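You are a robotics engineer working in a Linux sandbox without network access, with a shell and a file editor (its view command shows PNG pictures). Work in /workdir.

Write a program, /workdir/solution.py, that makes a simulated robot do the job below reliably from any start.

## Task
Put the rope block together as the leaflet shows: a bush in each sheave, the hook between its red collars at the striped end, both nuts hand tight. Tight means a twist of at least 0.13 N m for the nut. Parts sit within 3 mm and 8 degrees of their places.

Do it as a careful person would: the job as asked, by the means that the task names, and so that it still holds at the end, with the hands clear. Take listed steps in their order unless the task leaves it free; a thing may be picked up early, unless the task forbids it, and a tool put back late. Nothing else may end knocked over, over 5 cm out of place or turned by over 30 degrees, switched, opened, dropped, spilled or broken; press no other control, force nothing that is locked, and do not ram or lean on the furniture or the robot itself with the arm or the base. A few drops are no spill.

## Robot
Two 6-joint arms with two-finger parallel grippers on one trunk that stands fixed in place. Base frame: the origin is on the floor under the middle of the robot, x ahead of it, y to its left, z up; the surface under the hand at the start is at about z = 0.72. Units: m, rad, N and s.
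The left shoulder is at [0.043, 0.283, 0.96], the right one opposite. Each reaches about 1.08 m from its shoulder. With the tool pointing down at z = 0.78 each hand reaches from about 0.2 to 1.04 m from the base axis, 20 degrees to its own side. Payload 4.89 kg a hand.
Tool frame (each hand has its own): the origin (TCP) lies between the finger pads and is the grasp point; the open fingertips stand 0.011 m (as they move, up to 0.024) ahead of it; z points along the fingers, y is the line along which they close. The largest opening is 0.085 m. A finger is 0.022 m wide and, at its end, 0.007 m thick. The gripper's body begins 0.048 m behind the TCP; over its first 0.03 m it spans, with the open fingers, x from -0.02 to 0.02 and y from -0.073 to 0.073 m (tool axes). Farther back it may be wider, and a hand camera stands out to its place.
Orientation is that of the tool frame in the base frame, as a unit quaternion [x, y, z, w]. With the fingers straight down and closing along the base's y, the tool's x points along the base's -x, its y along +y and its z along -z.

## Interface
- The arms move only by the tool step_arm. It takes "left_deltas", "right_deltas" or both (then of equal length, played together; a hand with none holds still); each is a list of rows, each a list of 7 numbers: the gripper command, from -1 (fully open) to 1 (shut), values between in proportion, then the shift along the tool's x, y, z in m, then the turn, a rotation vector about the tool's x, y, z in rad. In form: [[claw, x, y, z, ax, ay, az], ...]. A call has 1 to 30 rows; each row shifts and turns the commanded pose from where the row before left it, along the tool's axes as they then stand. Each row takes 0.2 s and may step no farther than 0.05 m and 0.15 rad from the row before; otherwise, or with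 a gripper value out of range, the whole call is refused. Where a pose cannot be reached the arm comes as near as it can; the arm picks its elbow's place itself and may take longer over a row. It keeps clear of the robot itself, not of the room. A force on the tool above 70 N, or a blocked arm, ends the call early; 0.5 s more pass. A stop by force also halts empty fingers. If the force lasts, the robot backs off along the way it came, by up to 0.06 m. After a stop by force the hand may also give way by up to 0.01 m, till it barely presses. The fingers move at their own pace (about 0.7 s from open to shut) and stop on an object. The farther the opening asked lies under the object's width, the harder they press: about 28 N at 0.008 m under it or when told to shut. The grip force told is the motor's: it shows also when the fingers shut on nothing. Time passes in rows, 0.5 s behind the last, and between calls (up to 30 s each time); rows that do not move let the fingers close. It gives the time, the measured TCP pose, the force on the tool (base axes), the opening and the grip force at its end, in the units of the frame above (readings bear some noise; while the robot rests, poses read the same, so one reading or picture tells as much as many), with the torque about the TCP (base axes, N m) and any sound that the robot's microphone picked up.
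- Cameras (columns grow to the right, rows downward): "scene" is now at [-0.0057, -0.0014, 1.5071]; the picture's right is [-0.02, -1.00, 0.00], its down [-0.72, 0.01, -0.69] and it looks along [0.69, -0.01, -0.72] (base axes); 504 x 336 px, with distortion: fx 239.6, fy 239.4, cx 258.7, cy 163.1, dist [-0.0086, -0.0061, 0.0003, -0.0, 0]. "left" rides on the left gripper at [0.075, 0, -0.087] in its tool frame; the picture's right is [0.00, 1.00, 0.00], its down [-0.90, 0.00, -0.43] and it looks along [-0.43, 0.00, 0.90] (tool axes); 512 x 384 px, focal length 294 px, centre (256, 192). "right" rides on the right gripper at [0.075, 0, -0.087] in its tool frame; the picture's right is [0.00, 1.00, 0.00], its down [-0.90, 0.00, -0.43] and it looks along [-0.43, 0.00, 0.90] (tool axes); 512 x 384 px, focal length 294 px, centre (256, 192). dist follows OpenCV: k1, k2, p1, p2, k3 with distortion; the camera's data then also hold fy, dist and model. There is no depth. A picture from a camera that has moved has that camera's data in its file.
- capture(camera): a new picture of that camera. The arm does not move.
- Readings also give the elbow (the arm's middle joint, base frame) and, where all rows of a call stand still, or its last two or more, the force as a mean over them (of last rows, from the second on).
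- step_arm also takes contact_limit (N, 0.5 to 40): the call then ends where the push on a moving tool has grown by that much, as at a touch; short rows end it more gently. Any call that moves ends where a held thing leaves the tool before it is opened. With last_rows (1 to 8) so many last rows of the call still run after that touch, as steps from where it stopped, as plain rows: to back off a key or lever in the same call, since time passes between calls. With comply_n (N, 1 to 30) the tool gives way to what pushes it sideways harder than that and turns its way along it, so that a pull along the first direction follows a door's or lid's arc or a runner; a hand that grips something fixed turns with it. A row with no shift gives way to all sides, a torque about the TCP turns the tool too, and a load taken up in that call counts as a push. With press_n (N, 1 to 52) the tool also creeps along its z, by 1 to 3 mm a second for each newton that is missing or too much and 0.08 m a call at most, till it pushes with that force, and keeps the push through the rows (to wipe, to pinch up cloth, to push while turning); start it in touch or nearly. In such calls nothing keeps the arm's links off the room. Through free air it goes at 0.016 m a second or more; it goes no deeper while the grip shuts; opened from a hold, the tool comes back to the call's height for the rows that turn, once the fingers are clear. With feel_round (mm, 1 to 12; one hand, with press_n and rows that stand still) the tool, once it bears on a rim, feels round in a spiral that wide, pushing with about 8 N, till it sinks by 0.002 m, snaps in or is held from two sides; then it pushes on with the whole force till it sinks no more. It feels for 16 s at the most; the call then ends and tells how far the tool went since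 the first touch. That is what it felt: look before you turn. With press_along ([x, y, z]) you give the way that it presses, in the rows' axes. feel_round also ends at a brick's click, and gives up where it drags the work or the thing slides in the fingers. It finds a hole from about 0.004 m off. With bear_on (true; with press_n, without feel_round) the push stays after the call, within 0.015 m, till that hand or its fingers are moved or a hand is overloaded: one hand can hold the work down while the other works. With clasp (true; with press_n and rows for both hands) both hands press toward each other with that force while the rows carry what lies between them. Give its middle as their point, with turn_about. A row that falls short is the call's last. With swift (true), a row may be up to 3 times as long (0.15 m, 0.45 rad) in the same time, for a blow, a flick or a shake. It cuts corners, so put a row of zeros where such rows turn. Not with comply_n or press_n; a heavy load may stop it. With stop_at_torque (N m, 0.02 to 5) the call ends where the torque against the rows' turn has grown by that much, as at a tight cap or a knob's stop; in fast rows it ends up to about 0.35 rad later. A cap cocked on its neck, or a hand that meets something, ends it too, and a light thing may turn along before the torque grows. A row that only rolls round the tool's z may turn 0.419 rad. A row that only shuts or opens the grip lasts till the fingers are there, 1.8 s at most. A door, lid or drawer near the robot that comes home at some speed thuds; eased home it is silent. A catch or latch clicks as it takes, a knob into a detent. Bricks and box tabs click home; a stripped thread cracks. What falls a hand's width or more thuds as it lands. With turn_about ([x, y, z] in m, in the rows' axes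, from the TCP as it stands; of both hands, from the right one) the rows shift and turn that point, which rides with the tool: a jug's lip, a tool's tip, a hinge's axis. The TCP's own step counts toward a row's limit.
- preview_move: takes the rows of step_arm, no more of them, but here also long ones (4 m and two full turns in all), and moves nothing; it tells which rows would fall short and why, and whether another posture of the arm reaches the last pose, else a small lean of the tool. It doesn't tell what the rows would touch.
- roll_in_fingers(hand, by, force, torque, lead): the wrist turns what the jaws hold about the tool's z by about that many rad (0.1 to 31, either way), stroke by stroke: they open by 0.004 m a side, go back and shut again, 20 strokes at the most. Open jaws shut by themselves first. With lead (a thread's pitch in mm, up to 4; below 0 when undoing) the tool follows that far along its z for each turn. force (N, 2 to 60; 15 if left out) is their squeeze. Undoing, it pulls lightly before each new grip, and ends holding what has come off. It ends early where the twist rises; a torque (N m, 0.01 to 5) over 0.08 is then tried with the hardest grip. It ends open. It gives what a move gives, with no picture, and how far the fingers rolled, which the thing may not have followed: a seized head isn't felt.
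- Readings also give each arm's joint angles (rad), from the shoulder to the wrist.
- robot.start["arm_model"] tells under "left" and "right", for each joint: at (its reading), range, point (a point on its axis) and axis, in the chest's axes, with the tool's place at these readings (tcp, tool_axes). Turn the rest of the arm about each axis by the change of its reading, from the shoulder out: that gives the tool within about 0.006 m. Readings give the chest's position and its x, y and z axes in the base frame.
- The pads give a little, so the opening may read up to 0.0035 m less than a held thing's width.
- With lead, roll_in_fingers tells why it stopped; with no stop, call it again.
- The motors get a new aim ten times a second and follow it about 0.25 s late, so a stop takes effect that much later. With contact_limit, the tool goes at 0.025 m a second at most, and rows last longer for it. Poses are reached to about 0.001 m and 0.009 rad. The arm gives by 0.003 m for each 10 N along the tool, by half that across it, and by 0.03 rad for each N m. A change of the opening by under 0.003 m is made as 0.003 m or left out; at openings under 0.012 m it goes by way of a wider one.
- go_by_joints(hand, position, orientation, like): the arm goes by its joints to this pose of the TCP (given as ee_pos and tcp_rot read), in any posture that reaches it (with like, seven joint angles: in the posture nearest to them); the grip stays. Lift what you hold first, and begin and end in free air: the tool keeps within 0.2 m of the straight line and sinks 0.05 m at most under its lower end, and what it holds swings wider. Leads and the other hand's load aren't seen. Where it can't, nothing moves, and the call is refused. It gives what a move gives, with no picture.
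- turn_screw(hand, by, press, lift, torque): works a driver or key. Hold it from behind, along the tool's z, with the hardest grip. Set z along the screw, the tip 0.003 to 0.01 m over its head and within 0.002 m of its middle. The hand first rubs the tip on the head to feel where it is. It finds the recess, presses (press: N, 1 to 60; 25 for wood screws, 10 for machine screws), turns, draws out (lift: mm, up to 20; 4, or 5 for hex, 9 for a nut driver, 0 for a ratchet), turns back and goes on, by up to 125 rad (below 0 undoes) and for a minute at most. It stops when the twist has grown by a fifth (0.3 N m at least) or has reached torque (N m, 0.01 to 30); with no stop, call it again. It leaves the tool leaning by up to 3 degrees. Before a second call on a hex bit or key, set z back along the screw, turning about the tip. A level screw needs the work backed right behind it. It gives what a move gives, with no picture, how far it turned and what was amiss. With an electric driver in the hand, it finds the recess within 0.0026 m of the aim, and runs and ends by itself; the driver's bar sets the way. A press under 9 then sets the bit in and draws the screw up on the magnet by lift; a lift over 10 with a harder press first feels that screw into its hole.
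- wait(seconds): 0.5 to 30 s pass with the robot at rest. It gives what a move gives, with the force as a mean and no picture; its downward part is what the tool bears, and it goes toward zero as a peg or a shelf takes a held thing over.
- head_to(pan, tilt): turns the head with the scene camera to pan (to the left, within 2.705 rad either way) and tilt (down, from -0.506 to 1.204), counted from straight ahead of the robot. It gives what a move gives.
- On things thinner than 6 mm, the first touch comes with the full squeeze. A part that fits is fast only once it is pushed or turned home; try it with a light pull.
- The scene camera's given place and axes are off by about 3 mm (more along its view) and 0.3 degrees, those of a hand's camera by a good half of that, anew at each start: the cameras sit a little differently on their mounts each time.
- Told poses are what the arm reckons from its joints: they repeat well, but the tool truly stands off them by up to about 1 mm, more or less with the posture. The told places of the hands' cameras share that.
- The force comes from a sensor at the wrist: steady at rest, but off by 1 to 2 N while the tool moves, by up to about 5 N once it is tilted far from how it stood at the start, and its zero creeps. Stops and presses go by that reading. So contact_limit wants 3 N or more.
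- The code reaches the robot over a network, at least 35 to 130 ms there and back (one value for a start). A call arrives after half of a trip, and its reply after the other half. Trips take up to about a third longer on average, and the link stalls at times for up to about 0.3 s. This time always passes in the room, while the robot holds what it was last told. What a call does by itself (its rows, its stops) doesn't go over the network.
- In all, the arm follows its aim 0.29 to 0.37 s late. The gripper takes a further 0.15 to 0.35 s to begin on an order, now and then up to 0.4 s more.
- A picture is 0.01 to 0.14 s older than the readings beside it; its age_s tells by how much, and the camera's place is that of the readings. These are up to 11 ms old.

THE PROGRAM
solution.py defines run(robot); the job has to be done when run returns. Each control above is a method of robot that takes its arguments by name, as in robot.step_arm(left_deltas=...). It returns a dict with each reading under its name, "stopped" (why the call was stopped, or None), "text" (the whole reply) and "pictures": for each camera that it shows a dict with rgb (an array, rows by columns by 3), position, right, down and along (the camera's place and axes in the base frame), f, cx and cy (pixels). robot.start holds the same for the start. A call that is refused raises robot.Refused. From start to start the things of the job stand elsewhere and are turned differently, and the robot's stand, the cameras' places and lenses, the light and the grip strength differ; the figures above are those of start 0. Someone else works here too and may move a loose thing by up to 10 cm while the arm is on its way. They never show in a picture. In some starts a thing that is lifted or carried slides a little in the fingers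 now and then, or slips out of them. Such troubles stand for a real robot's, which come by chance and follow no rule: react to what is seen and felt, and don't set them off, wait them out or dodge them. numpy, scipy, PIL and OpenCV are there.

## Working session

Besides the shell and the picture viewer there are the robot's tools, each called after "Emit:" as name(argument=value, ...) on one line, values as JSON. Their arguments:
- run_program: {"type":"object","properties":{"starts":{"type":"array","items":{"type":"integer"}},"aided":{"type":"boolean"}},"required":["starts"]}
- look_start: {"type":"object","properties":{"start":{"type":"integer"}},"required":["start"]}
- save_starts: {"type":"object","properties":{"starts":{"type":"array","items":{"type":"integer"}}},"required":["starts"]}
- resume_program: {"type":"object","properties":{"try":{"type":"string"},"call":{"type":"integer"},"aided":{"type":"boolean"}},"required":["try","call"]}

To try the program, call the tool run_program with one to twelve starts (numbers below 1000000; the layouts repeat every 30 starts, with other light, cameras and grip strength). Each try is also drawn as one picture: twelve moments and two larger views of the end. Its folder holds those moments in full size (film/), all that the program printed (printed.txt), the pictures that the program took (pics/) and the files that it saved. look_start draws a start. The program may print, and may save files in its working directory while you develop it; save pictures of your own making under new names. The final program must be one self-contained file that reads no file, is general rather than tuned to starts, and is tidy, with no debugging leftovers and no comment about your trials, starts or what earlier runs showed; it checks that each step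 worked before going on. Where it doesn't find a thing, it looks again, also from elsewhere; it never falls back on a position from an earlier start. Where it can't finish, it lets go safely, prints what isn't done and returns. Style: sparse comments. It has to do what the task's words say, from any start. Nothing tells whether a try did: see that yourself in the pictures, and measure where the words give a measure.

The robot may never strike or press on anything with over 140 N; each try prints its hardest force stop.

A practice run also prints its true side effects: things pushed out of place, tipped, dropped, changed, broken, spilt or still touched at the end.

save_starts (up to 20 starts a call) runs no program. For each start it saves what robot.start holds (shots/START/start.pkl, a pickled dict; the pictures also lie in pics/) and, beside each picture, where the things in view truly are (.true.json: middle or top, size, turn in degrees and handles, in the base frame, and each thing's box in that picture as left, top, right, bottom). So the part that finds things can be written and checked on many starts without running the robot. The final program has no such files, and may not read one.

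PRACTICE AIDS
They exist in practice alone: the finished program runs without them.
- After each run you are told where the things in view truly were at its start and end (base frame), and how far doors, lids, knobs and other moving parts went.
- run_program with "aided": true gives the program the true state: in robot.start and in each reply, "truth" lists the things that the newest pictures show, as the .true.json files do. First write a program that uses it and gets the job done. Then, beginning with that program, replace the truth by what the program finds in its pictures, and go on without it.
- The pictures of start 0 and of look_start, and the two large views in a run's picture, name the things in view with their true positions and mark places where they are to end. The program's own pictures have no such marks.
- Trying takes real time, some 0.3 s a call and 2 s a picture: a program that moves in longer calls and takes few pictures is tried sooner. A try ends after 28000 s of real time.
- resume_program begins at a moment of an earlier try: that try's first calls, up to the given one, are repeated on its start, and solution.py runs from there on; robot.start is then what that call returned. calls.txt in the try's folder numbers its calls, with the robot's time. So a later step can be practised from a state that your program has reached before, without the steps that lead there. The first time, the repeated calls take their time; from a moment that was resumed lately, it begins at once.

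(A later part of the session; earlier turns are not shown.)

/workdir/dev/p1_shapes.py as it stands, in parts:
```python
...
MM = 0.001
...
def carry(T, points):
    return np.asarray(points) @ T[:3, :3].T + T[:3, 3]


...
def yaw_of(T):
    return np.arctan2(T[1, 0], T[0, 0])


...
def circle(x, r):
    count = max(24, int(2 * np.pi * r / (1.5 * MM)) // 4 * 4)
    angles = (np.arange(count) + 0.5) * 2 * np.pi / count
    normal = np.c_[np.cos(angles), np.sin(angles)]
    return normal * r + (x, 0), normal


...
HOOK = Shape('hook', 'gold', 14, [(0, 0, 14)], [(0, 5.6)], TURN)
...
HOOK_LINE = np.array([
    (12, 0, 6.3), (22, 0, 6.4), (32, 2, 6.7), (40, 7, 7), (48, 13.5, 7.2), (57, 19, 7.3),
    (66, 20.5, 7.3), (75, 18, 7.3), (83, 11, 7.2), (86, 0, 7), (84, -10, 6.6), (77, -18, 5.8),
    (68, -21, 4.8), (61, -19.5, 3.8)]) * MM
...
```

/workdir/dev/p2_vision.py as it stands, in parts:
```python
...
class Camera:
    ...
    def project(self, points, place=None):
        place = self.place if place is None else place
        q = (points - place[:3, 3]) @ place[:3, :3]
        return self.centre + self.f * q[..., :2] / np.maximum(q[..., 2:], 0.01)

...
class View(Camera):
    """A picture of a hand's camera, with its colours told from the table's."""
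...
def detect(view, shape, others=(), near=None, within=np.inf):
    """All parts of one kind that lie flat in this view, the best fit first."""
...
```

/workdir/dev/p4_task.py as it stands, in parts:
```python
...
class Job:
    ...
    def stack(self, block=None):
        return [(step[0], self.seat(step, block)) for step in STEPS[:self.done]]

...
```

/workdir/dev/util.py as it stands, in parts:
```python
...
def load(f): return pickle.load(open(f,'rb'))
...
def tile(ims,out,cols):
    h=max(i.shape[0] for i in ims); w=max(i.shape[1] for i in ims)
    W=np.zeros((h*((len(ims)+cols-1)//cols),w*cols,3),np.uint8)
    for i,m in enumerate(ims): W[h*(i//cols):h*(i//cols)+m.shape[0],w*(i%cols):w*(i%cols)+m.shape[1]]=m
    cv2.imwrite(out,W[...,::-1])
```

```bash
cd /workdir/dev; cat p3_hand.py; cat dbg.py
```

```text
# ---------------------------------------------------------------- moving

class Trouble(Exception):
    """A step did not go as meant and has to be looked at again."""


def hand_points(gap):
    """Points on the hand's outside in the tool frame."""
    inner, tip = gap / 2, fingertips(gap)
    points = []
    for back, half, thick in ((0, 11, 7.5), (12, 11, 13), (28, 11, 16), (40, 15, 28), (55, 19, 38)):
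        points += [(x * half * MM, side * (inner + y * thick * MM), tip - back * MM)
                   for x in (-1, 0, 1) for y in (0, 0.5, 1) for side in (-1, 1)]
    for angle in np.arange(12) * TURN / 12:
        c, s = np.cos(angle), np.sin(angle)
        points += [(0.038 * c, 0.074 * s, -0.07), (0.075 + 0.03 * c, 0.03 * s, -0.078),
                   (0.075 + 0.03 * c, 0.03 * s, -0.11), (0.045 * c, 0.045 * s, -0.15),
                   (0.06 * c, 0.06 * s, -0.23)]
    return np.array(points)


class Hand:
    WIDEST = 0.085

    def __init__(self, rig, side):
        self.rig, self.side = rig, side
        model = rig.now['arm_model'][side]
        self.shoulder = np.array(model['point'][0]) + rig.now['chest position']
        self.picture = rig.now['pictures'][side]
        self.aim, self.opening = self.tool, self.WIDEST
        self.camera = inv(self.tool) @ told_place(self.picture)
        self.mount, self.calibrated = np.eye(4), False
        self.table = 0.72
        self.load = None

    def reading(self, name):
        return self.rig.now[f'{self.side}_{name}']

    @property
    def tool(self):
        return pose(self.reading('ee_pos'), turn=Rotation.from_quat(self.reading('tcp_rot')).as_rotvec())

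    @property
    def gap(self):
        return self.reading('finger_gap')

    def bearing(self, position):
        """The direction of the arm's plane when the tool is at this position."""
        x, y = position[:2] - self.shoulder[:2]
        return np.arctan2(y, x) + np.sign(self.shoulder[1]) * np.arcsin(0.134 / max(np.hypot(x, y), 0.2))

    def spare(self, T):
        """How much reach is left at this tool pose; below 0 it is out of reach."""
        wrist = carry(T, (0, 0, -0.242)) - self.shoulder
        out = np.sqrt(max(wrist[0] ** 2 + wrist[1] ** 2 - 0.134 ** 2, 0)) - 0.1
        twist = abs(tool_yaw(T) - self.bearing(T[:3, 3]))
        return min(0.8 - np.hypot(out, wrist[2]), 0.3 * (2.85 - twist))

    def play(self, rows, **limits):
        claw = float(np.clip(1 - 2 * self.opening / self.WIDEST, -1, 1))
        rows = [[claw, *map(float, row)] for row in rows]
        for i in range(0, len(rows), 30):
            stopped = self.rig.call('step_arm', **{f'{self.side}_deltas': rows[i:i + 30]}, **limits)
            if stopped:
                return stopped
        return None

    def between(self, start, goal, count):
        """Poses on the straight way; the yaw never passes the wrist's end stop."""
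        yaws = tool_yaw(start), tool_yaw(goal)
        leans = [Rotation.from_matrix((inv(tool_down(T[:3, 3], yaw)) @ T)[:3, :3]).as_rotvec()
                 for T, yaw in zip((start, goal), yaws)]
        return [tool_down(start[:3, 3] + s * (goal[:3, 3] - start[:3, 3]), yaws[0] + s * (yaws[1] - yaws[0]))
                @ pose(turn=leans[0] + s * (leans[1] - leans[0])) for s in np.linspace(0, 1, count + 1)]

    def move(self, goal, step=0.04, **limits):
        """Goes straight to a pose; tells why it stopped, if it did."""
        start, way = self.aim, goal[:3, 3] - self.aim[:3, 3]
        length = np.linalg.norm(way)
        turn = abs(tool_yaw(goal) - tool_yaw(start)) + tilt_of(inv(start) @ goal)
        path = self.between(start, goal, int(max(length / step, turn / 0.13)) + 1)
        steps = [inv(a) @ b for a, b in zip(path, path[1:])]
        stopped = self.play([[*T[:3, 3], *Rotation.from_matrix(T[:3, :3]).as_rotvec()] for T in steps], **limits)
        if stopped and turn < 0.02 and 'contact_limit' in limits:
            self.aim = shifted(start, way * ((self.tool - start)[:3, 3] @ way) / max(length, 1e-6) ** 2)
        elif stopped:
            self.aim = self.tool
        else:
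            self.aim = goal
            self.reckon(0.7 if length > 0.05 else 0.0 if limits else 0.3)
        return stopped

    def reckon(self, gain):
        """Draws the pose that the arm is thought to aim at toward the measured one."""
        off = inv(self.aim) @ self.tool
        turn = Rotation.from_matrix(off[:3, :3]).as_rotvec()
        if np.linalg.norm(turn) > 0.02 or np.linalg.norm(off[:3, 3]) > 4 * MM:
            self.aim = self.tool
        else:
            self.aim = self.aim @ pose(gain * off[:3, 3], turn=0.4 * gain * turn)

    def go(self, goal, step=0.04):
        stopped = self.move(goal, step)
        self.check_load()
        if stopped or np.linalg.norm((self.tool - goal)[:3, 3]) > 0.01:
            raise Trouble(f'the {self.side} hand did not get there: {stopped}')

    def lower(self, z, force=4.0):
        """Goes down to the height z; True if it touches something on the way."""
        goal = shifted(self.aim, (0, 0, z - self.aim[2, 3]))
        return self.move(goal, 0.004, contact_limit=force) is not None

    def check_load(self):
        if self.load and self.gap < self.load[0].width - 5 * MM:
            name, self.load = self.load[0].name, None
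            raise Trouble(f'the {name} slipped out of the fingers')

    def open_to(self, width):
        width = min(width, self.WIDEST)
        if abs(width - self.opening) > 1e-6:
            self.opening = width
            self.play([np.zeros(6)])

    def look(self):
        self.rig.call('capture', camera=self.side)
        self.picture = self.rig.now['pictures'][self.side]
        tool = told_place(self.picture) @ inv(self.camera)
        return View(self.picture, self.mount, tool, self.gap, self.table)

    def would_see(self, tool):
        return Camera(self.picture, tool @ self.camera @ self.mount, tool, self.gap)

    def facing(self, point, yaw, height, lean=0.0, slope=-0.2):
        """The tool pose whose camera is this high over a point and has it in the upper picture."""
        T = tool_down((0, 0, 0), yaw, lean)
        camera = T @ self.camera
        ray = camera[:3, :3] @ (0, slope, 1)
        return shifted(T, point + ray * height / ray[2] - camera[:3, 3])


class Rig:
    def __init__(self, robot):
        self.robot, self.now = robot, dict(robot.start)
        self.hands = [Hand(self, side) for side in ('left', 'right')]

    def call(self, control, **arguments):
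        reply = getattr(self.robot, control)(**arguments)
        self.now.update(reply)
        return reply.get('stopped')


# ---- development hooks
import pickle as _pk, os as _os, traceback as _tb
np.set_printoptions(precision=2, suppress=True, linewidth=200)
_N = {'calls': 0, 'pic': 0}
_SH = {s.name: s for s in (BACK, *KINDS)}
_call = Rig.call
def _counted(self, control, **kw):
    _N['calls'] += 1
    out = _call(self, control, **kw)
    if out and control != 'capture' and 'as much as was asked' not in out: print('   [%d] stopped: %s' % (_N['calls'], out[:250]))
    snd = [l for l in self.now.get('text', '').split('\n') if 'sound' in l or 'heard' in l]
    if snd: print('   [%d]' % _N['calls'], snd)
    return out
Rig.call = _counted
_look = Hand.look
def _saved_look(self):
    v = _look(self)
    v.number = _N['calls']
    job = _N.get('job')
    _pk.dump(dict(pic=self.picture, mount=self.mount, tool=v.tool, gap=self.gap, table=self.table, side=self.side, truth=self.rig.now.get('truth'),
                  load=self.load and (self.load[0].name, self.load[1]), block=job and job.block, done=job and job.done), open('v%03d.pkl' % v.number, 'wb'))
    return v
Hand.look = _saved_look
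def _log(self, *a): print('[%d %.0fs]' % (_N['calls'], self.rig.now['t']), *a)
def _show(self, v, fits, scale=2):
    im = cv2.resize(v.rgb.astype(np.uint8), None, fx=scale, fy=scale, interpolation=cv2.INTER_CUBIC)
    for f in fits:
        if f is None or not hasattr(f, 'pairs'): continue
        uv = (v.project(carry(f.T, f.pairs[0])) + 0.5) * scale - 0.5
        for (u, w), c in zip(uv, f.pairs[3]): im[int(round(w)), int(round(u))] = (0, 255, 0) if c > 0.5 else (255, 0, 255)
    cv2.imwrite('d%03d.png' % v.number, im[..., ::-1])
class _P(_pk.Pickler):
    def persistent_id(self, o):
        if isinstance(o, Shape): return o.name
def _checkpoint(self, tag=''):
    self.log('=== step', self.done, STEPS[min(self.done, 12)][0].name, tag)
    st = dict(block=self.block, done=self.done, parts=[dict(vars(p)) for p in self.bench.parts], bare=self.bench.bare, front=self.bench.front,
              hands=[{k: v for k, v in vars(h).items() if k != 'rig'} for h in self.hands], calls=_N['calls'], arm_model=self.rig.now['arm_model'])
    _P(open('state%02d%s.pkl' % (self.done, tag), 'wb')).dump(st)
Job.log, Job.show, Job.checkpoint = _log, _show, _checkpoint
class _U(_pk.Unpickler):
    def persistent_load(self, n): return _SH[n]
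def _resume(robot, path):
    st = _U(open(path, 'rb')).load()
    robot.start = dict(robot.start, arm_model=st['arm_model'], pictures={h['side']: h['picture'] for h in st['hands']})
    job = Job(robot); job.block, job.done = st['block'], st['done']
    job.bench.bare, job.bench.front = st['bare'], st['front']
    for d in st['parts']:
        p = Part.__new__(Part); vars(p).update(d); job.bench.parts.append(p)
    for h, d in zip(job.hands, st['hands']): vars(h).update(d)
    _N['calls'] = st['calls']; _N['job'] = job
    return job
def run(robot):
    job = Job(robot); _N['job'] = job
    try: job.work()
    except Exception: print(_tb.format_exc())
```

```bash
cd /workdir/dev; cat p4_task.py
```

```text
# ---------------------------------------------------------------- the table

KINDS = (FRONT, PLATE, SHEAVE, HOOK, COLLAR, BUSH, SPACER, NUT)
CLEAR_HEIGHT = 0.075


class Part:
    def __init__(self, fit):
        self.shape, self.T = fit.shape, fit.T
        self.score = fit.match * fit.seen * min(1.0, fit.colour() / 0.7)
        self.range = np.linalg.norm(fit.T[:3, 3] - fit.view.eye) / fit.seen


class Bench:
    """What is known of the table: loose parts, bare wood, and the leaflet behind them."""

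    CELL = 0.005
    X, Y = np.arange(0.35, 1.2, CELL), np.arange(-0.75, 0.75, CELL)

    def __init__(self):
        self.parts = []
        self.cells = np.dstack(np.meshgrid(self.X, self.Y, indexing='ij'))
        self.bare = np.zeros(self.cells.shape[:2], bool)
        self.front = np.full(len(self.Y), 0.9)

    def map(self, view):
        pixels = view.project(np.dstack([self.cells, np.full(self.bare.shape, view.table)]))
        self.bare |= sample(view.colours['table'], pixels) > 0.6
        bare = ndimage.binary_opening(self.bare, iterations=2)
        labels, _ = ndimage.label(~bare & (self.X[:, None] > 0.85))
        behind = np.isin(labels, labels[-1][labels[-1] > 0])
        behind = ndimage.binary_opening(np.pad(behind, 6, 'edge'), np.ones((9, 9)))[6:-6, 6:-6]
        self.front = ndimage.minimum_filter1d(self.X[np.where(behind.any(0), behind.argmax(0), -1)], 5)

    def note(self, view, fits, others=()):
        """Takes in the parts found in a view, and forgets those that have plainly gone."""
        for old in list(self.parts):
            if not any(overlap(old, fit) for fit in fits) and view.edges(old.shape, old.T, others)[2] > 0.9:
                seen = view.share(old.shape.colour, old.shape.face, old.shape.height / 2, old.T, others)
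                if seen is not None and seen < 0.15:
                    self.parts.remove(old)
        for new in map(Part, fits):
            rivals = [old for old in self.parts if overlap(old, new)]
            same = [old for old in rivals if old.shape is new.shape]
            if same and same[0].range < 0.8 * new.range and apart(same[0].T, new.T) < 0.012:
                same[0].score = max(same[0].score, new.score)
            elif all(old in same or old.score < new.score for old in rivals):
                new.score = max([new.score] + [old.score for old in same])
                self.parts = [old for old in self.parts if old not in rivals] + [new]

    def best(self, shape, count):
        return sorted((p for p in self.parts if p.shape is shape), key=lambda p: -p.score)[:count]

    def from_leaflet(self, points, table):
        front = np.interp(points[:, 1], self.Y, self.front)
        rise = points[:, 2] - table
        return np.maximum(0.94 * (front + 0.3 * rise - points[:, 0]), rise - 0.275)


# ---------------------------------------------------------------- the job

class Job:
    def __init__(self, robot):
        self.rig, self.bench = Rig(robot), Bench()
        self.hands = self.rig.hands
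        self.block = None
        self.done = 0
        self.hook_yaw = 0.0

    # -- what stands where

    def seat(self, step, block=None):
        shape, pin, height = step
        return (self.block if block is None else block) @ pose((pin, 0, height))

    def stack(self, block=None):
        return [(step[0], self.seat(step, block)) for step in STEPS[:self.done]]

    def built(self):
        return [] if self.block is None else [(BACK, self.block), *self.stack()]

    def clearance(self, hand, tool, gap, but=None, with_block=True):
        points = carry(tool, hand_points(gap))
        things = [(p.shape, p.T) for p in self.bench.parts if p is not but]
        things += self.built() if with_block else []
        near = [shape.distance(carry(inv(T), points)).min() for shape, T in things if apart(T, tool) < 0.25]
        return min([self.bench.from_leaflet(points, hand.table).min(), *near])

    # -- getting about

    def travel(self, hand, goal):
        """Up, over everything on the table, and on to a pose; the other hand makes room."""
        for other in self.hands:
            if other is not hand and not other.load:
                self.park(other)
        self.cross(hand, goal)

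    def cross(self, hand, goal):
        safe = self.travel_height(hand)
        if hand.aim[2, 3] < safe - 3 * MM:
            hand.go(shifted(hand.aim, (0, 0, safe - hand.aim[2, 3])), 0.02)
        over = shifted(goal, (0, 0, max(0.0, safe - goal[2, 3])))
        points = hand_points(hand.gap)
        if hand.load:
            shape, T = hand.load
            ends = [(np.cos(a) * shape.reach, np.sin(a) * shape.reach, 0) for a in np.arange(8) * TURN / 8]
            points = np.vstack([points, carry(T, ends)])
        room = [self.bench.from_leaflet(carry(T, points), hand.table).min()
                for T in hand.between(hand.aim, over, 16)]
        if min(room) < min(0.02, room[0] - 2 * MM, room[-1] - 2 * MM):
            for T in (hand.aim, over):
                if T[0, 3] > 0.76:
                    hand.go(shifted(T, (0.75 - T[0, 3], 0, 0)))
        hand.go(over)
        if over[2, 3] > goal[2, 3] + MM:
            hand.go(goal)

    def travel_height(self, hand):
        below = fingertips(0.02)
        if hand.load:
            below = max(below, hand.load[1][2, 3])
        return hand.table + CLEAR_HEIGHT + below

    def park(self, hand):
        place = tool_down((0.48, np.sign(hand.shoulder[1]) * 0.48, hand.table + 0.28))
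        if np.linalg.norm((hand.aim - place)[:3, 3]) > 0.02:
            self.cross(hand, place)

    # -- looking

    def observe(self, hand, shapes=KINDS):
        view = hand.look()
        self.bench.note(view, detect_all(view, shapes, self.built()), self.built())
        return view

    def survey(self, height=0.28, shift=0.0):
        """Looks over the whole table with both hands."""
        for hand, columns in zip(self.hands, ((0.42, 0.14), (-0.38, -0.12))):
            hand.open_to(hand.WIDEST)
            for x, y in ((0.56, columns[0]), (0.77, columns[0]), (0.77, columns[1]), (0.56, columns[1])):
                self.travel(hand, tool_down((x, y + shift, hand.table + height)))
                view = self.observe(hand, KINDS if self.block is not None else (BACK, *KINDS))
                self.bench.map(view)

    def needed(self, shape):
        return sum(step[0] is shape for step in STEPS[self.done:])

    def find_parts(self):
        for height, shift in ((0.28, 0.0), (0.24, 0.08), (0.24, -0.08)):
            self.survey(height, shift)
            if self.block is None and self.bench.best(BACK, 1):
                self.block = self.bench.best(BACK, 1)[0].T
                self.bench.parts = [p for p in self.bench.parts if p.shape is not BACK]
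            if self.block is not None and all(
                    len(self.bench.best(s, self.needed(s))) == self.needed(s) for s in KINDS):
                return

    def fit_block(self, view, held=()):
        """Finds the back cheek near where it last stood."""
        others = [*self.stack(), *held]
        start = pose((*self.block[:2, 3], view.table), yaw_of(self.block))
        fit = settle(view, BACK, start, 5 * MM, others, 0.03)
        if fit.match < 0.5:
            return None
        self.block = fit.T
        return fit

    def calibrate(self, hand):
        """Works out how the camera sits on the hand from several views of the back cheek."""
        hand.open_to(hand.WIDEST)
        fits = []
        for turn, lean, height in ((0, 0, 0.27), (-1.4, 0, 0.21), (0, 0.3, 0.24), (1.4, 0, 0.21), (0, -0.3, 0.2)):
            middle = carry(self.block, BACK.middle)
            goal = self.vantage(hand, middle, hand.bearing(middle) + turn, height, lean)
            if goal is None:
                continue
            self.travel(hand, goal)
            view = hand.look()
            fit = self.fit_block(view) or self.spot_block(view)
            if fit and fit.seen > 0.4:
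                fits.append(fit)
        if len(fits) < 3:
            return

        def unpack(v):
            block = fits[0].T @ pose(v[6:9] * (0.02, 0.02, 0), v[9] * 0.2)
            block[2, 3] = hand.table + v[8] * 0.0005
            return hand.mount @ pose(v[:3] * 1.5 * MM, turn=v[3:6] * 0.003), block

        def misses(v):
            mount, block = unpack(v)
            out = [v]
            for fit, wobble in zip(fits, v[10:].reshape(-1, 3)):
                points, found, normals, trust = fit.pairs
                pixels = fit.view.project(carry(block, points), shifted(fit.view.told @ mount, wobble * 0.25 * MM))
                out.append(((pixels - found) * normals).sum(1) * trust)
            return np.concatenate(out)

        solved = least_squares(misses, np.zeros(10 + 3 * len(fits))).x
        self.solved = solved
        if np.abs(solved[10:]).max() < 5:
            hand.mount, self.block = unpack(solved)
            hand.table, hand.calibrated = self.block[2, 3], True

    def spot_block(self, view):
        found = detect(view, BACK)
        if found:
            self.block = found[0].T
            return found[0]

    def vantage(self, hand, point, yaw, height, lean=0.0):
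        """A free pose within reach from which the camera sees this point."""
        for slope in (-0.2, -0.1, 0.0, 0.1):
            goal = hand.facing(point, yaw, height, lean, slope)
            goal[2, 3] = max(goal[2, 3], self.travel_height(hand))
            if hand.spare(goal) > 0 and self.clearance(hand, goal, hand.gap) > 0.01:
                return goal
        return None

    # -- taking a part

    @staticmethod
    def open_width(shape):
        return min(shape.width + 0.014, Hand.WIDEST)

    def grip_on(self, hand, part, turn):
        """The tool's pose in the part's frame for a grip turned so far from its long axis."""
        shape = part.shape
        x, tips = 0.0, 2 * MM
        if shape in (FRONT, PLATE):
            x = -6 * MM if shape is PLATE else 0.0
            tips = -4 * MM if part.T[2, 3] > hand.table + REST / 2 else 0.6 * MM
        elif shape is SHEAVE:
            tips = 1.2 * MM
        return tool_down((x, 0, tips + fingertips(shape.width)), turn)

    def grips(self, hand, part):
        """The grips that this hand can take on a part, each with its merit."""
        shape = part.shape
        if shape in (FRONT, PLATE):
            turns = [0, np.pi]
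        elif shape is HOOK:
            turns = [a + b for a in (0, np.pi) for b in (0, -0.3, 0.3, -0.6, 0.6)]
        else:
            turns = np.arange(0, TURN - 0.01, TURN / 6 if shape is NUT else TURN / 24)
        for turn in turns:
            grip = self.grip_on(hand, part, turn)
            goal = part.T @ grip
            spare = min(hand.spare(goal), hand.spare(shifted(goal, 0.08 * UP)))
            room = self.clearance(hand, goal, self.open_width(shape), part)
            if spare > 0 and room > 1.5 * MM:
                askew = abs(wrap(turn, np.pi)) if shape is HOOK else 0.0
                yield grip, (min(room, 0.012) / 0.006 + min(spare, 0.04) / 0.04 - askew
                             - 0.3 * abs(tool_yaw(goal) - hand.bearing(goal[:3, 3])))

    def settings(self, hand, step, grip):
        """The tool poses that seat a part held in this grip, each with its merit."""
        shape, seat = step[0], self.seat(step)
        if shape.period == TURN:
            goals = [seat @ grip]
        else:
            goals = [seat @ pose(yaw=turn - tool_yaw(grip)) @ grip for turn in (0, np.pi)]
        for goal in goals:
            spare = min(hand.spare(goal), hand.spare(shifted(goal, 0.07 * UP)))
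            room = self.clearance(hand, goal, self.open_width(shape), with_block=False)
            if spare > 0 and room > 2 * MM:
                yield goal, (min(room, 0.03) / 0.015 + min(spare, 0.04) / 0.04
                             - 0.3 * abs(tool_yaw(goal) - hand.bearing(goal[:3, 3])))

    def plan(self, step, parts):
        """The best hand, part and grip that lead straight to this step's seat."""
        plans = [(merit + max(seats), hand, part, grip)
                 for hand in self.hands if hand.calibrated for part in parts
                 for grip, merit in self.grips(hand, part)
                 if (seats := [m for _, m in self.settings(hand, step, grip)])]
        return max(plans, key=lambda p: p[0])[1:] if plans else None

    def look_at(self, hand, part, grip):
        """Looks at a part from over its grip; gives it anew, or None if it has gone."""
        goal = part.T @ grip
        goal[2, 3] = self.travel_height(hand)
        hand.open_to(hand.WIDEST)
        self.travel(hand, goal)
        self.bench.parts.remove(part)
        view = self.observe(hand)
        found = [p for p in self.bench.parts if p.shape is part.shape and apart(p.T, part.T) < 0.012]
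        return found[0] if found else None

    def take(self, hand, part, grip):
        shape, goal = part.shape, part.T @ grip
        hand.open_to(self.open_width(shape))
        self.travel(hand, shifted(goal, (0, 0, self.travel_height(hand) - goal[2, 3])))
        hand.go(shifted(goal, 0.024 * UP), 0.02)
        hand.aim[:2, 3] = (hand.aim + 0.5 * (hand.tool - hand.aim))[:2, 3]
        if hand.move(goal, 0.004, contact_limit=5.0) and hand.tool[2, 3] > goal[2, 3] + 1.5 * MM:
            raise Trouble(f'the fingers met something on the way to the {shape.name}')
        hand.open_to(shape.width - 9 * MM)
        if abs(hand.gap + MM - shape.width) > 3.5 * MM:
            hand.open_to(self.open_width(shape))
            raise Trouble(f'the {shape.name} is not between the fingers')
        self.bench.parts.remove(part)
        held = inv(hand.tool) @ part.T
        held[1, 3] -= carry(held, (0, 0, 0))[1]
        hand.load = shape, held

    # -- putting it on

    def block_vantage(self, hand, goal):
        """The pose near a goal from which the hand sees most of the block."""
        best, best_merit = None, -np.inf
        for dx in (0, -0.025, 0.025, -0.05, 0.05, -0.075, -0.1):
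            for dy in (0, -0.05, 0.05, -0.08, 0.08):
                T = tool_down(goal[:3, 3], tool_yaw(goal)) @ pose((dx, dy, 0))
                T[2, 3] = self.travel_height(hand) + 0.01
                held = [(hand.load[0], T @ hand.load[1])] if hand.load else []
                if hand.spare(T) < 0 or self.bench.from_leaflet(carry(T, hand_points(hand.gap)), hand.table).min() < 0.01:
                    continue
                merit = hand.would_see(T).edges(BACK, self.block, held)[2] - 2 * np.hypot(dx, 1.5 * dy)
                if merit > best_merit:
                    best, best_merit = T, merit
        return best

    def fit_load(self, hand, view):
        shape, held = hand.load
        start = view.tool @ held
        fit = Fit(view, shape, search(view, shape, [start], 2.5 * MM), (2 * MM, 2 * MM, 0.2 * MM, 0.005, 0.005, 0.05))
        return fit

    def put_on(self, hand, step):
        shape, pin, height = step
        goal, _ = max(self.settings(hand, step, inv(hand.load[1])), key=lambda s: s[1])
        self.travel(hand, self.block_vantage(hand, goal))
        view = hand.look()
        fit = self.fit_load(hand, view)
        self.log('held', shape.name, 'match %.2f seen %.2f' % (fit.match, fit.seen), 'moved', (inv(view.tool) @ fit.T - hand.load[1])[:3, 3] * 1000, 'gap', hand.gap)
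        hand.load = shape, inv(view.tool) @ fit.T
        block = self.fit_block(view, [(shape, fit.T)])
        self.log('block', 'match %.2f seen %.2f' % (block.match, block.seen), self.block[:3, 3] * 1000, np.degrees(yaw_of(self.block)))
        self.show(view, [fit, block])
        goal, _ = max(self.settings(hand, step, inv(hand.load[1])), key=lambda s: s[1])
        goal = tool_down(goal[:3, 3], tool_yaw(goal))
        goal = shifted(goal, (self.seat(step) - goal @ hand.load[1])[:3, 3])
        top = 60 * MM if shape in (PLATE, FRONT) else PIN_TOP[pin]
        self.travel(hand, shifted(goal, (0, 0, self.travel_height(hand) - goal[2, 3])))
        hand.go(shifted(goal, (top - height + 4 * MM) * UP), 0.01)
        self.log('hover error', (hand.tool - goal)[:2, 3] * 1000)
        touched = hand.lower(goal[2, 3] - 2 * MM)
        self.log('lowered', touched, 'left', (hand.tool - goal)[:3, 3] * 1000, hand.reading('wrist_force'), hand.reading('torque'))
        if shape is NUT:
            return self.screw(hand, step)
        if hand.tool[2, 3] - goal[2, 3] > 2.5 * MM:
            self.show(hand.look(), [])
            raise RuntimeError('stuck')
        hand.load = None
        hand.open_to(shape.width + 0.012)
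        self.done += 1

    def screw(self, hand, step):
        seat = self.seat(step)
        self.checkpoint('nut')
        self.show(hand.look(), [])
        for i in range(5):
            self.rig.call('roll_in_fingers', hand=hand.side, by=15.0, lead=1.5, torque=0.2)
            self.log('rolled', self.rig.now['text'].split('head pan')[1], 'z', ((hand.tool @ hand.load[1])[2, 3] - seat[2, 3]) * 1000, np.degrees(tool_yaw(hand.tool)), hand.reading('wrist_force'), hand.reading('torque'), hand.gap)
            self.show(hand.look(), [])
        hand.aim, hand.load = hand.tool, None
        hand.open_to(0.032)
        self.done += 1

    def do(self, step):
        shape = step[0]
        for _ in range(4):
            hand, part, grip = self.plan(step, self.bench.best(shape, self.needed(shape)))
            part = self.look_at(hand, part, grip)
            if part is None:
                self.find_parts()
                continue
            self.log('part', shape.name, hand.side, part.T[:3, 3] * 1000, np.degrees(yaw_of(part.T)), part.score)
            hand2, part, grip = self.plan(step, [part])
            try:
                self.take(hand2, part, grip)
                self.put_on(hand2, step)
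                return
            except Trouble as trouble:
                self.log('TROUBLE', trouble)

    def work(self):
        self.find_parts()
        for hand in self.hands:
            self.calibrate(hand)
            self.log('calibrated', hand.side, hand.calibrated, hand.table, self.solved)
        while self.done < len(STEPS):
            self.checkpoint()
            self.do(STEPS[self.done])
```

```bash
cd /workdir; ls; ls runs; ls runs/008_start0 | head -80; cat runs/008_start0/printed.txt | tail -60; cat dev/mont.py dev/util.py dev/tdet.py dev/last.sh
```

```text
dev
pics
runs
shots
solution.py
start0
002_start1
004_start0
005_start0
006_start0
007_start0
008_start0
calls.txt
d050.png
d066.png
d082.png
d098.png
d114.png
d131.png
d135.png
film
film.png
pics
printed.txt
solution.py
state00.pkl
state01.pkl
state02.pkl
state03.pkl
state04.pkl
state05.pkl
v003.pkl
v005.pkl
v007.pkl
v009.pkl
v012.pkl
v014.pkl
v016.pkl
v018.pkl
v021.pkl
v023.pkl
v025.pkl
v027.pkl
v029.pkl
v032.pkl
v034.pkl
v036.pkl
v038.pkl
v040.pkl
v042.pkl
v050.pkl
v058.pkl
v066.pkl
v074.pkl
v082.pkl
v090.pkl
v098.pkl
v106.pkl
v114.pkl
v123.pkl
v131.pkl
v135.pkl
[29 48s] calibrated left True 0.7197487884622754 [-0.3  -0.06 -1.32 -0.31 -0.08 -0.25 -0.04 -0.01 -0.5  -0.    0.03 -0.09 -0.26  0.29 -0.44 -0.11 -0.41  0.3   0.64  0.53  0.21 -0.22 -0.43  0.02  0.2 ]
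[40 73s] calibrated right True 0.7197441351755784 [-1.23  0.37 -1.08  0.6  -0.8  -0.16  0.01 -0.13 -0.51  0.   -0.54 -0.41  0.22  0.04 -0.23 -0.49  0.42 -0.43  1.09 -0.11  0.36  0.38  0.19  0.71 -0.95]
[40 73s] === step 0 collar 
[42 74s] part collar right [620.4  -81.86 719.54] -5.750099761021985 0.9724770784378052
[50 87s] held collar match 0.80 seen 0.58 moved [ 0.25 -0.1   0.05] gap 0.0229
[50 87s] block match 0.93 seen 0.91 [705.05 -12.78 720.06] 1.771436298599518
[52 90s] hover error [0.67 0.04]
[53 94s] lowered True left [ 0.27 -0.06 -0.77] [0.3, 0.8, 0.9] [-0.11, 0.03, 0.01]
[54 96s] === step 1 spacer 
[58 101s] part spacer right [617.05 110.94 719.53] -8.335584356823158 0.9644386768341064
[66 113s] held spacer match 0.72 seen 0.48 moved [-0.85 -0.46  0.03] gap 0.017
[66 113s] block match 0.89 seen 0.95 [705.01 -12.81 719.71] 1.802351029361895
[68 116s] hover error [0.07 0.44]
[69 120s] lowered True left [ 0.27  0.34 -0.31] [0.0, 0.4, 0.9] [-0.05, 0.0, 0.02]
[70 122s] === step 2 bush 
[74 127s] part bush right [606.29 -22.8  719.78] 3.4075524058976847 0.8545454740524292
[82 139s] held bush match 0.63 seen 0.52 moved [-0.25 -0.06  0.02] gap 0.0195
[82 139s] block match 0.87 seen 0.91 [704.88 -12.69 719.54] 1.6671160025255092
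[84 142s] hover error [-0.26 -0.06]
[85 146s] lowered True left [-0.26  0.14 -0.27] [0.2, 0.3, 0.7] [-0.05, -0.02, 0.02]
[86 148s] === step 3 sheave 
[90 153s] part sheave right [627.67 212.54 719.71] 2.165532039641049 0.8779212236404419
[98 165s] held sheave match 0.74 seen 0.89 moved [-0.3  -0.08 -0.36] gap 0.0573
[98 165s] block match 0.86 seen 0.79 [705.04 -12.45 719.72] 1.6947005587122415
[100 168s] hover error [ 0.02 -0.22]
[101 172s] lowered True left [-0.18 -0.22  0.74] [0.5, 0.2, -1.5] [-0.04, 0.06, 0.02]
[102 173s] === step 4 middle plate 
[106 182s] part middle plate left [751.24 193.99 734.4 ] -55.82970107210818 0.9864864945411682
[114 195s] held middle plate match 0.96 seen 0.85 moved [ 2.31 -1.1   0.  ] gap 0.066
[114 195s] block match 0.80 seen 0.66 [704.   -14.93 719.72] 2.0037855263243967
[116 198s] hover error [-0.14 -0.2 ]
[117 201s] lowered True left [ 0.06 -0.3   0.7 ] [0.0, 0.1, 0.7] [0.0, -0.01, 0.02]
[118 202s] === step 5 hook 
[123 214s] part hook right [876.82 -45.25 720.43] -114.33217724678691 0.6871795058250427
[131 228s] held hook match 0.13 seen 0.69 moved [0.12 2.16 0.  ] gap 0.0279
[131 228s] block match 0.84 seen 0.54 [704.99 -13.02 719.79] 2.1432044625311772
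[133 231s] hover error [0.94 0.01]
[134 232s] lowered True left [ 0.94  0.11 48.33] [1.0, 0.4, -1.3] [-0.09, 0.07, 0.01]
Traceback (most recent call last):
  File "solution.py", line 1160, in run
    try: job.work()
         ~~~~~~~~^^
  File "solution.py", line 1103, in work
    self.do(STEPS[self.done])
    ~~~~~~~^^^^^^^^^^^^^^^^^^
  File "solution.py", line 1091, in do
    self.put_on(hand2, step)
    ~~~~~~~~~~~^^^^^^^^^^^^^
  File "solution.py", line 1062, in put_on
    raise RuntimeError('stuck')
RuntimeError: stuck

import sys
from PIL import Image, ImageDraw
def mont(files,out,cols=3,scale=1.0,crop=None):
    ims=[]
    for f in files:
        m=Image.open(f).convert('RGB')
        if crop: m=m.crop(crop)
        m=m.resize((int(m.width*scale),int(m.height*scale)),Image.LANCZOS)
        ImageDraw.Draw(m).text((3,3),'/'.join(f.split('/')[-2:]),fill=(255,0,255))
        ims.append(m)
    w,h=ims[0].size
    W=Image.new('RGB',(w*cols,h*((len(ims)+cols-1)//cols)))
    for i,m in enumerate(ims): W.paste(m,(w*(i%cols),h*(i//cols)))
    W.save(out)
if __name__=='__main__':
    import argparse
    a=argparse.ArgumentParser(); a.add_argument('files',nargs='+'); a.add_argument('-o',default='/workdir/dev/m.png'); a.add_argument('-c',type=int,default=3); a.add_argument('-s',type=float,default=1); a.add_argument('--crop',default=None)
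    a=a.parse_args()
    mont(a.files,a.o,a.c,a.s,tuple(map(int,a.crop.split(','))) if a.crop else None)
import numpy as np, cv2, pickle
def load(f): return pickle.load(open(f,'rb'))
def proj(pic,P):
    d=np.asarray(P)-pic['position']
    z=d@pic['along']
    return np.stack([pic['cx']+pic['f']*(d@pic['right'])/z, pic['cy']+pic['f']*(d@pic['down'])/z],-1)
def rect(pic,c,yaw,w,h,res=0.0002,grid=0.01):
    xs=np.arange(-w/2,w/2+1e-9,res); ys=np.arange(h/2,-h/2-1e-9,-res)
    X,Y=np.meshgrid(xs,ys); ca,sa=np.cos(np.radians(yaw)),np.sin(np.radians(yaw))
    P=np.stack([c[0]+ca*X-sa*Y,c[1]+sa*X+ca*Y,np.full_like(X,c[2])],-1)
    uv=(proj(pic,P)-0.5).astype(np.float32)
    im=cv2.remap(pic['rgb'],uv[...,0],uv[...,1],cv2.INTER_CUBIC)
    im=np.clip(255*(im/255.)**0.7,0,255).astype(np.uint8)
    if grid:
        for gx in np.arange(-int(w/2/grid),int(w/2/grid)+1)*grid:
            for gy in np.arange(-int(h/2/grid),int(h/2/grid)+1)*grid:
                cv2.circle(im,(int(round((gx+w/2)/res)),int(round((h/2-gy)/res))),1,(255,0,255) if abs(gx)+abs(gy)>1e-6 else (0,255,0),-1)
    return im
def tile(ims,out,cols):
    h=max(i.shape[0] for i in ims); w=max(i.shape[1] for i in ims)
    W=np.zeros((h*((len(ims)+cols-1)//cols),w*cols,3),np.uint8)
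    for i,m in enumerate(ims): W[h*(i//cols):h*(i//cols)+m.shape[0],w*(i%cols):w*(i%cols)+m.shape[1]]=m
    cv2.imwrite(out,W[...,::-1])
import sys,json,time
exec(open('p1_shapes.py').read()+open('p2_vision.py').read())
from util import load,tile
NAMES={'back cheek':BACK,'front cheek':FRONT,'middle plate':PLATE,'sheave':SHEAVE,'bronze bush':BUSH,'long spacer':SPACER,'hook collar':COLLAR,'nut':NUT,'hook':HOOK}
OFF={BACK:0.008,FRONT:0.008,PLATE:-0.017,HOOK:0.042}
def mkview(pic,p,R,gap):
    T=np.eye(4);T[:3,:3]=R;T[:3,3]=p
    return View(pic,np.eye(4),T,gap,0.72)
def classimg(v):
    cols={'blue':(0,0,255),'grey':(200,200,200),'red':(255,0,0),'gold':(255,200,0),'black':(160,0,160),'table':(0,70,0)}
    im=sum(v.colours[k][...,None]*np.array(c) for k,c in cols.items())
    return np.clip(im,0,255).astype(np.uint8)
def draw(v,fits,scale=1):
    im=cv2.resize(v.rgb.astype(np.uint8),None,fx=scale,fy=scale,interpolation=cv2.INTER_CUBIC)
    for f in fits:
        if not hasattr(f,'pairs'): continue
        uv=(v.project(carry(f.T,f.pairs[0]))+0.5)*scale-0.5
        for (u,w),c in zip(uv,f.pairs[3]): cv2.circle(im,(int(round(u)),int(round(w))),0 if scale<3 else 1,(0,255,0) if c>0.5 else (255,0,255),-1)
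    return im
def startview(s,c):
    st=load(f'../shots/{s}/start.pkl')
    return mkview(st['pictures'][c],st[c+'_ee_pos'],np.array(st['arm_model'][c]['tool_axes']),st[c+'_finger_gap'])
def truthof(s):
    th={}
    for c in ['scene','left','right']:
        for t in json.load(open(f'../shots/{s}/pics/000_{c}.true.json'))['things']: th[(t['name'],tuple(t['centre']))]=t
    return list(th.values())
def tpose(t):
    sh=NAMES[t['name']]
    return pose((*t['centre'][:2],0.734 if sh in(FRONT,PLATE) else 0.72),np.radians(t['yaw']))@pose((-OFF.get(sh,0),0,0))
def alldet(v):
    return detect_all(v,(BACK,FRONT,PLATE,SHEAVE,HOOK,COLLAR,BUSH,SPACER,NUT))
if __name__=='__main__':
  nm=nf=ng=0; E={}
  for s in range(30):
    th=[t for t in truthof(s) if t['name'] in NAMES]
    for c in ['left','right']:
        t0=time.time(); v=startview(s,c); fits=alldet(v); dt=time.time()-t0
        used=set()
        for t in th:
            sh=NAMES[t['name']]; T=tpose(t)
            m=[f for f in fits if f.shape is sh and apart(f.T,T)<0.012]
            seen=v.edges(sh,T)[2]
            if m:
                used.add(id(m[0])); ng+=1; f=m[0]
                E.setdefault(sh.name,[]).append([*(f.T[:3,3]-T[:3,3])*1000,np.degrees(wrap(yaw_of(f.T)-yaw_of(T),sh.period)) if sh.period else 0,f.match,f.colour()])
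            elif seen>0.75:
                f=settle(v,sh,T,0.004); nm+=1
                print('MISS',s,c,sh.name,'seen %.2f match %.2f col %.2f'%(seen,f.match,f.colour()),v.project(T[:3,3]).round(),pin_share(v,f.T) if sh in(BACK,FRONT) else '')
        for f in fits:
            if id(f) not in used: nf+=1; print('FALSE',s,c,f.shape.name,f.T[:3,3].round(3),'seen %.2f match %.2f col %.2f'%(f.seen,f.match,f.colour()),v.project(f.T[:3,3]).round())
  print(ng,nm,nf,dt)
  np.set_printoptions(precision=2,suppress=True,linewidth=170)
  for k,e in E.items(): e=np.array(e); print(k,len(e),e.mean(0),e.std(0),e[:,4:].min(0))
#!/bin/bash
cd /workdir; d=$(ls -d runs/*_start$1 runs/*_start$1_* 2>/dev/null| sort | tail -1); echo $d; cat $d/printed.txt | cut -c1-${2:-260}
```

View /workdir/start0/pics/000_scene.png

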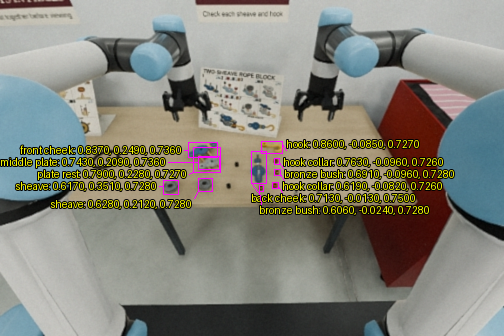

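```bash
cd /workdir; ls runs/008_start0/pics | tail; python3 dev/mont.py runs/008_start0/pics/*12[0-9]_*.png runs/008_start0/d131.png runs/008_start0/d135.png -c 2 -s 1 -o dev/m.png 2>&1 | tail -3; python3 - <<'E'
from PIL import Image
import glob
fs=sorted(glob.glob('/workdir/runs/008_start0/pics/*.png'))
print(fs[-5:])
E
```

```text
130_left.json
130_left.png
140_left.json
140_left.png
150_right.json
150_right.png
160_right.json
160_right.png
164_right.json
164_right.png
['/workdir/runs/008_start0/pics/130_left.png', '/workdir/runs/008_start0/pics/140_left.png', '/workdir/runs/008_start0/pics/150_right.png', '/workdir/runs/008_start0/pics/160_right.png', '/workdir/runs/008_start0/pics/164_right.png']
```

```bash
cd /workdir; python3 dev/mont.py runs/008_start0/pics/150_right.png runs/008_start0/pics/160_right.png runs/008_start0/pics/164_right.png -c 2 -s 1.6 -o dev/m.png
```

```text
(no output)
```

View /workdir/dev/m.png

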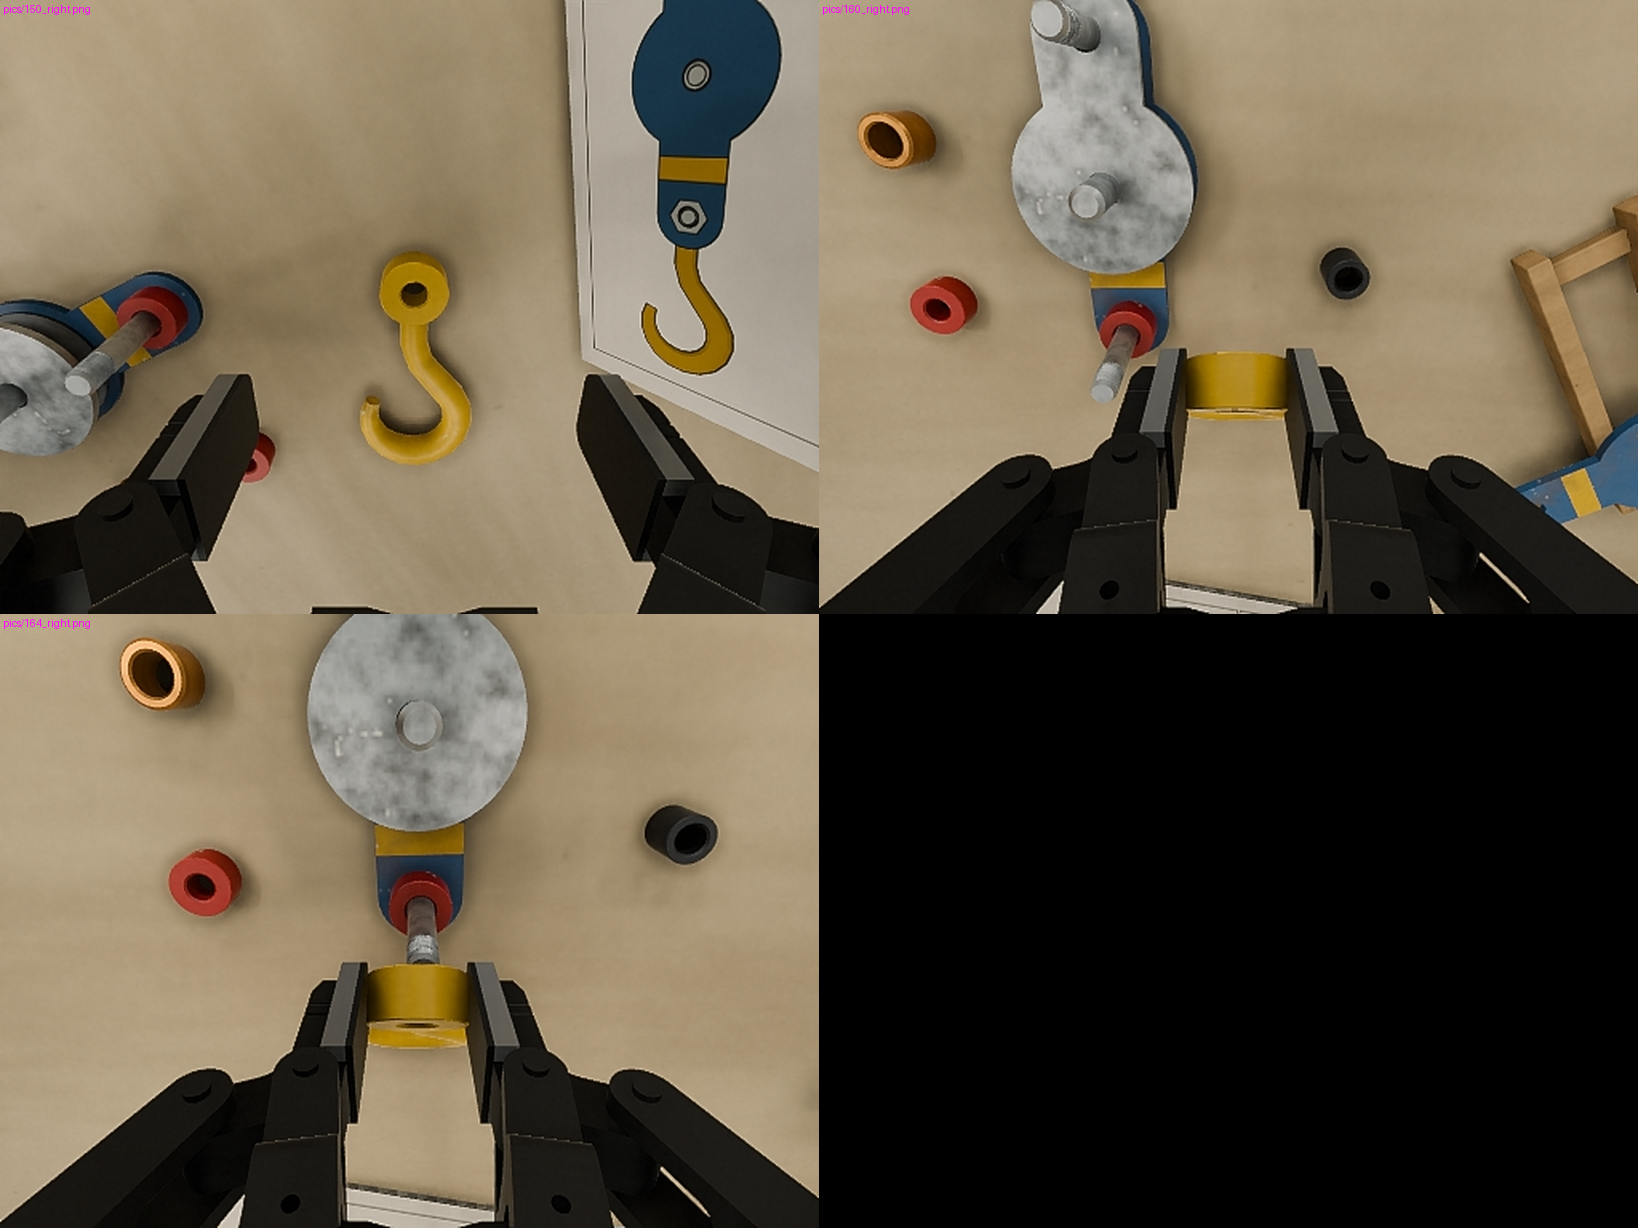

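```bash
cd /workdir; sed -n '112,140p' runs/008_start0/calls.txt | cut -c1-200; cd dev; cat > t.py <<'E'
exec(open('p1_shapes.py').read()+open('p2_vision.py').read())
from util import *
d=load('../runs/008_start0/v123.pkl')
v=View(d['pic'],d['mount'],d['tool'],d['gap'],d['table'])
f=detect(v,HOOK)[0]
print(f.T[:3,3],np.degrees(yaw_of(f.T)),f.match)
def rect2(v,T,z,x0=-20,x1=100,y0=-35,y1=35,res=0.1):
    xs=np.arange(x0,x1,res);ys=np.arange(y1,y0,-res);X,Y=np.meshgrid(xs,ys)
    P=carry(T,np.stack([X,Y,0*X+z],-1).reshape(-1,3)*MM).reshape(*X.shape,3)
    uv=v.project(P).astype(np.float32)
    im=cv2.remap(v.rgb,uv[...,0],uv[...,1],cv2.INTER_CUBIC)
    im=np.clip(im,0,255).astype(np.uint8)
    for gx in range(x0,x1,10):
        for gy in range(-30,31,10): cv2.circle(im,(int((gx-x0)/res),int((y1-gy)/res)),2,(255,0,255),-1)
    for x,y,r in HOOK_LINE/MM: cv2.circle(im,(int((x-x0)/res),int((y1-y)/res)),int(r/res),(0,0,255),1)
    return im
tile([rect2(v,f.T,7)],'m.png',1)
E
python3 t.py
```

```text
112 192.2 s step_arm
113 194.7 s step_arm
114 194.8 s capture
115 196.3 s step_arm
116 197.7 s step_arm
117 201.1 s step_arm
118 202.5 s step_arm
119 203.9 s step_arm
120 205.5 s step_arm
121 209.4 s step_arm
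122 213.5 s step_arm
123 213.6 s capture
124 216.5 s step_arm
125 217.5 s step_arm
126 219.0 s step_arm
127 221.0 s step_arm
128 222.5 s step_arm
129 224.3 s step_arm
130 228.3 s step_arm
131 228.4 s capture
132 229.8 s step_arm
133 231.0 s step_arm
134 232.3 s step_arm
135 232.4 s capture
[ 0.87682125 -0.04524853  0.72043047] -114.33217724678691 0.6871795
```

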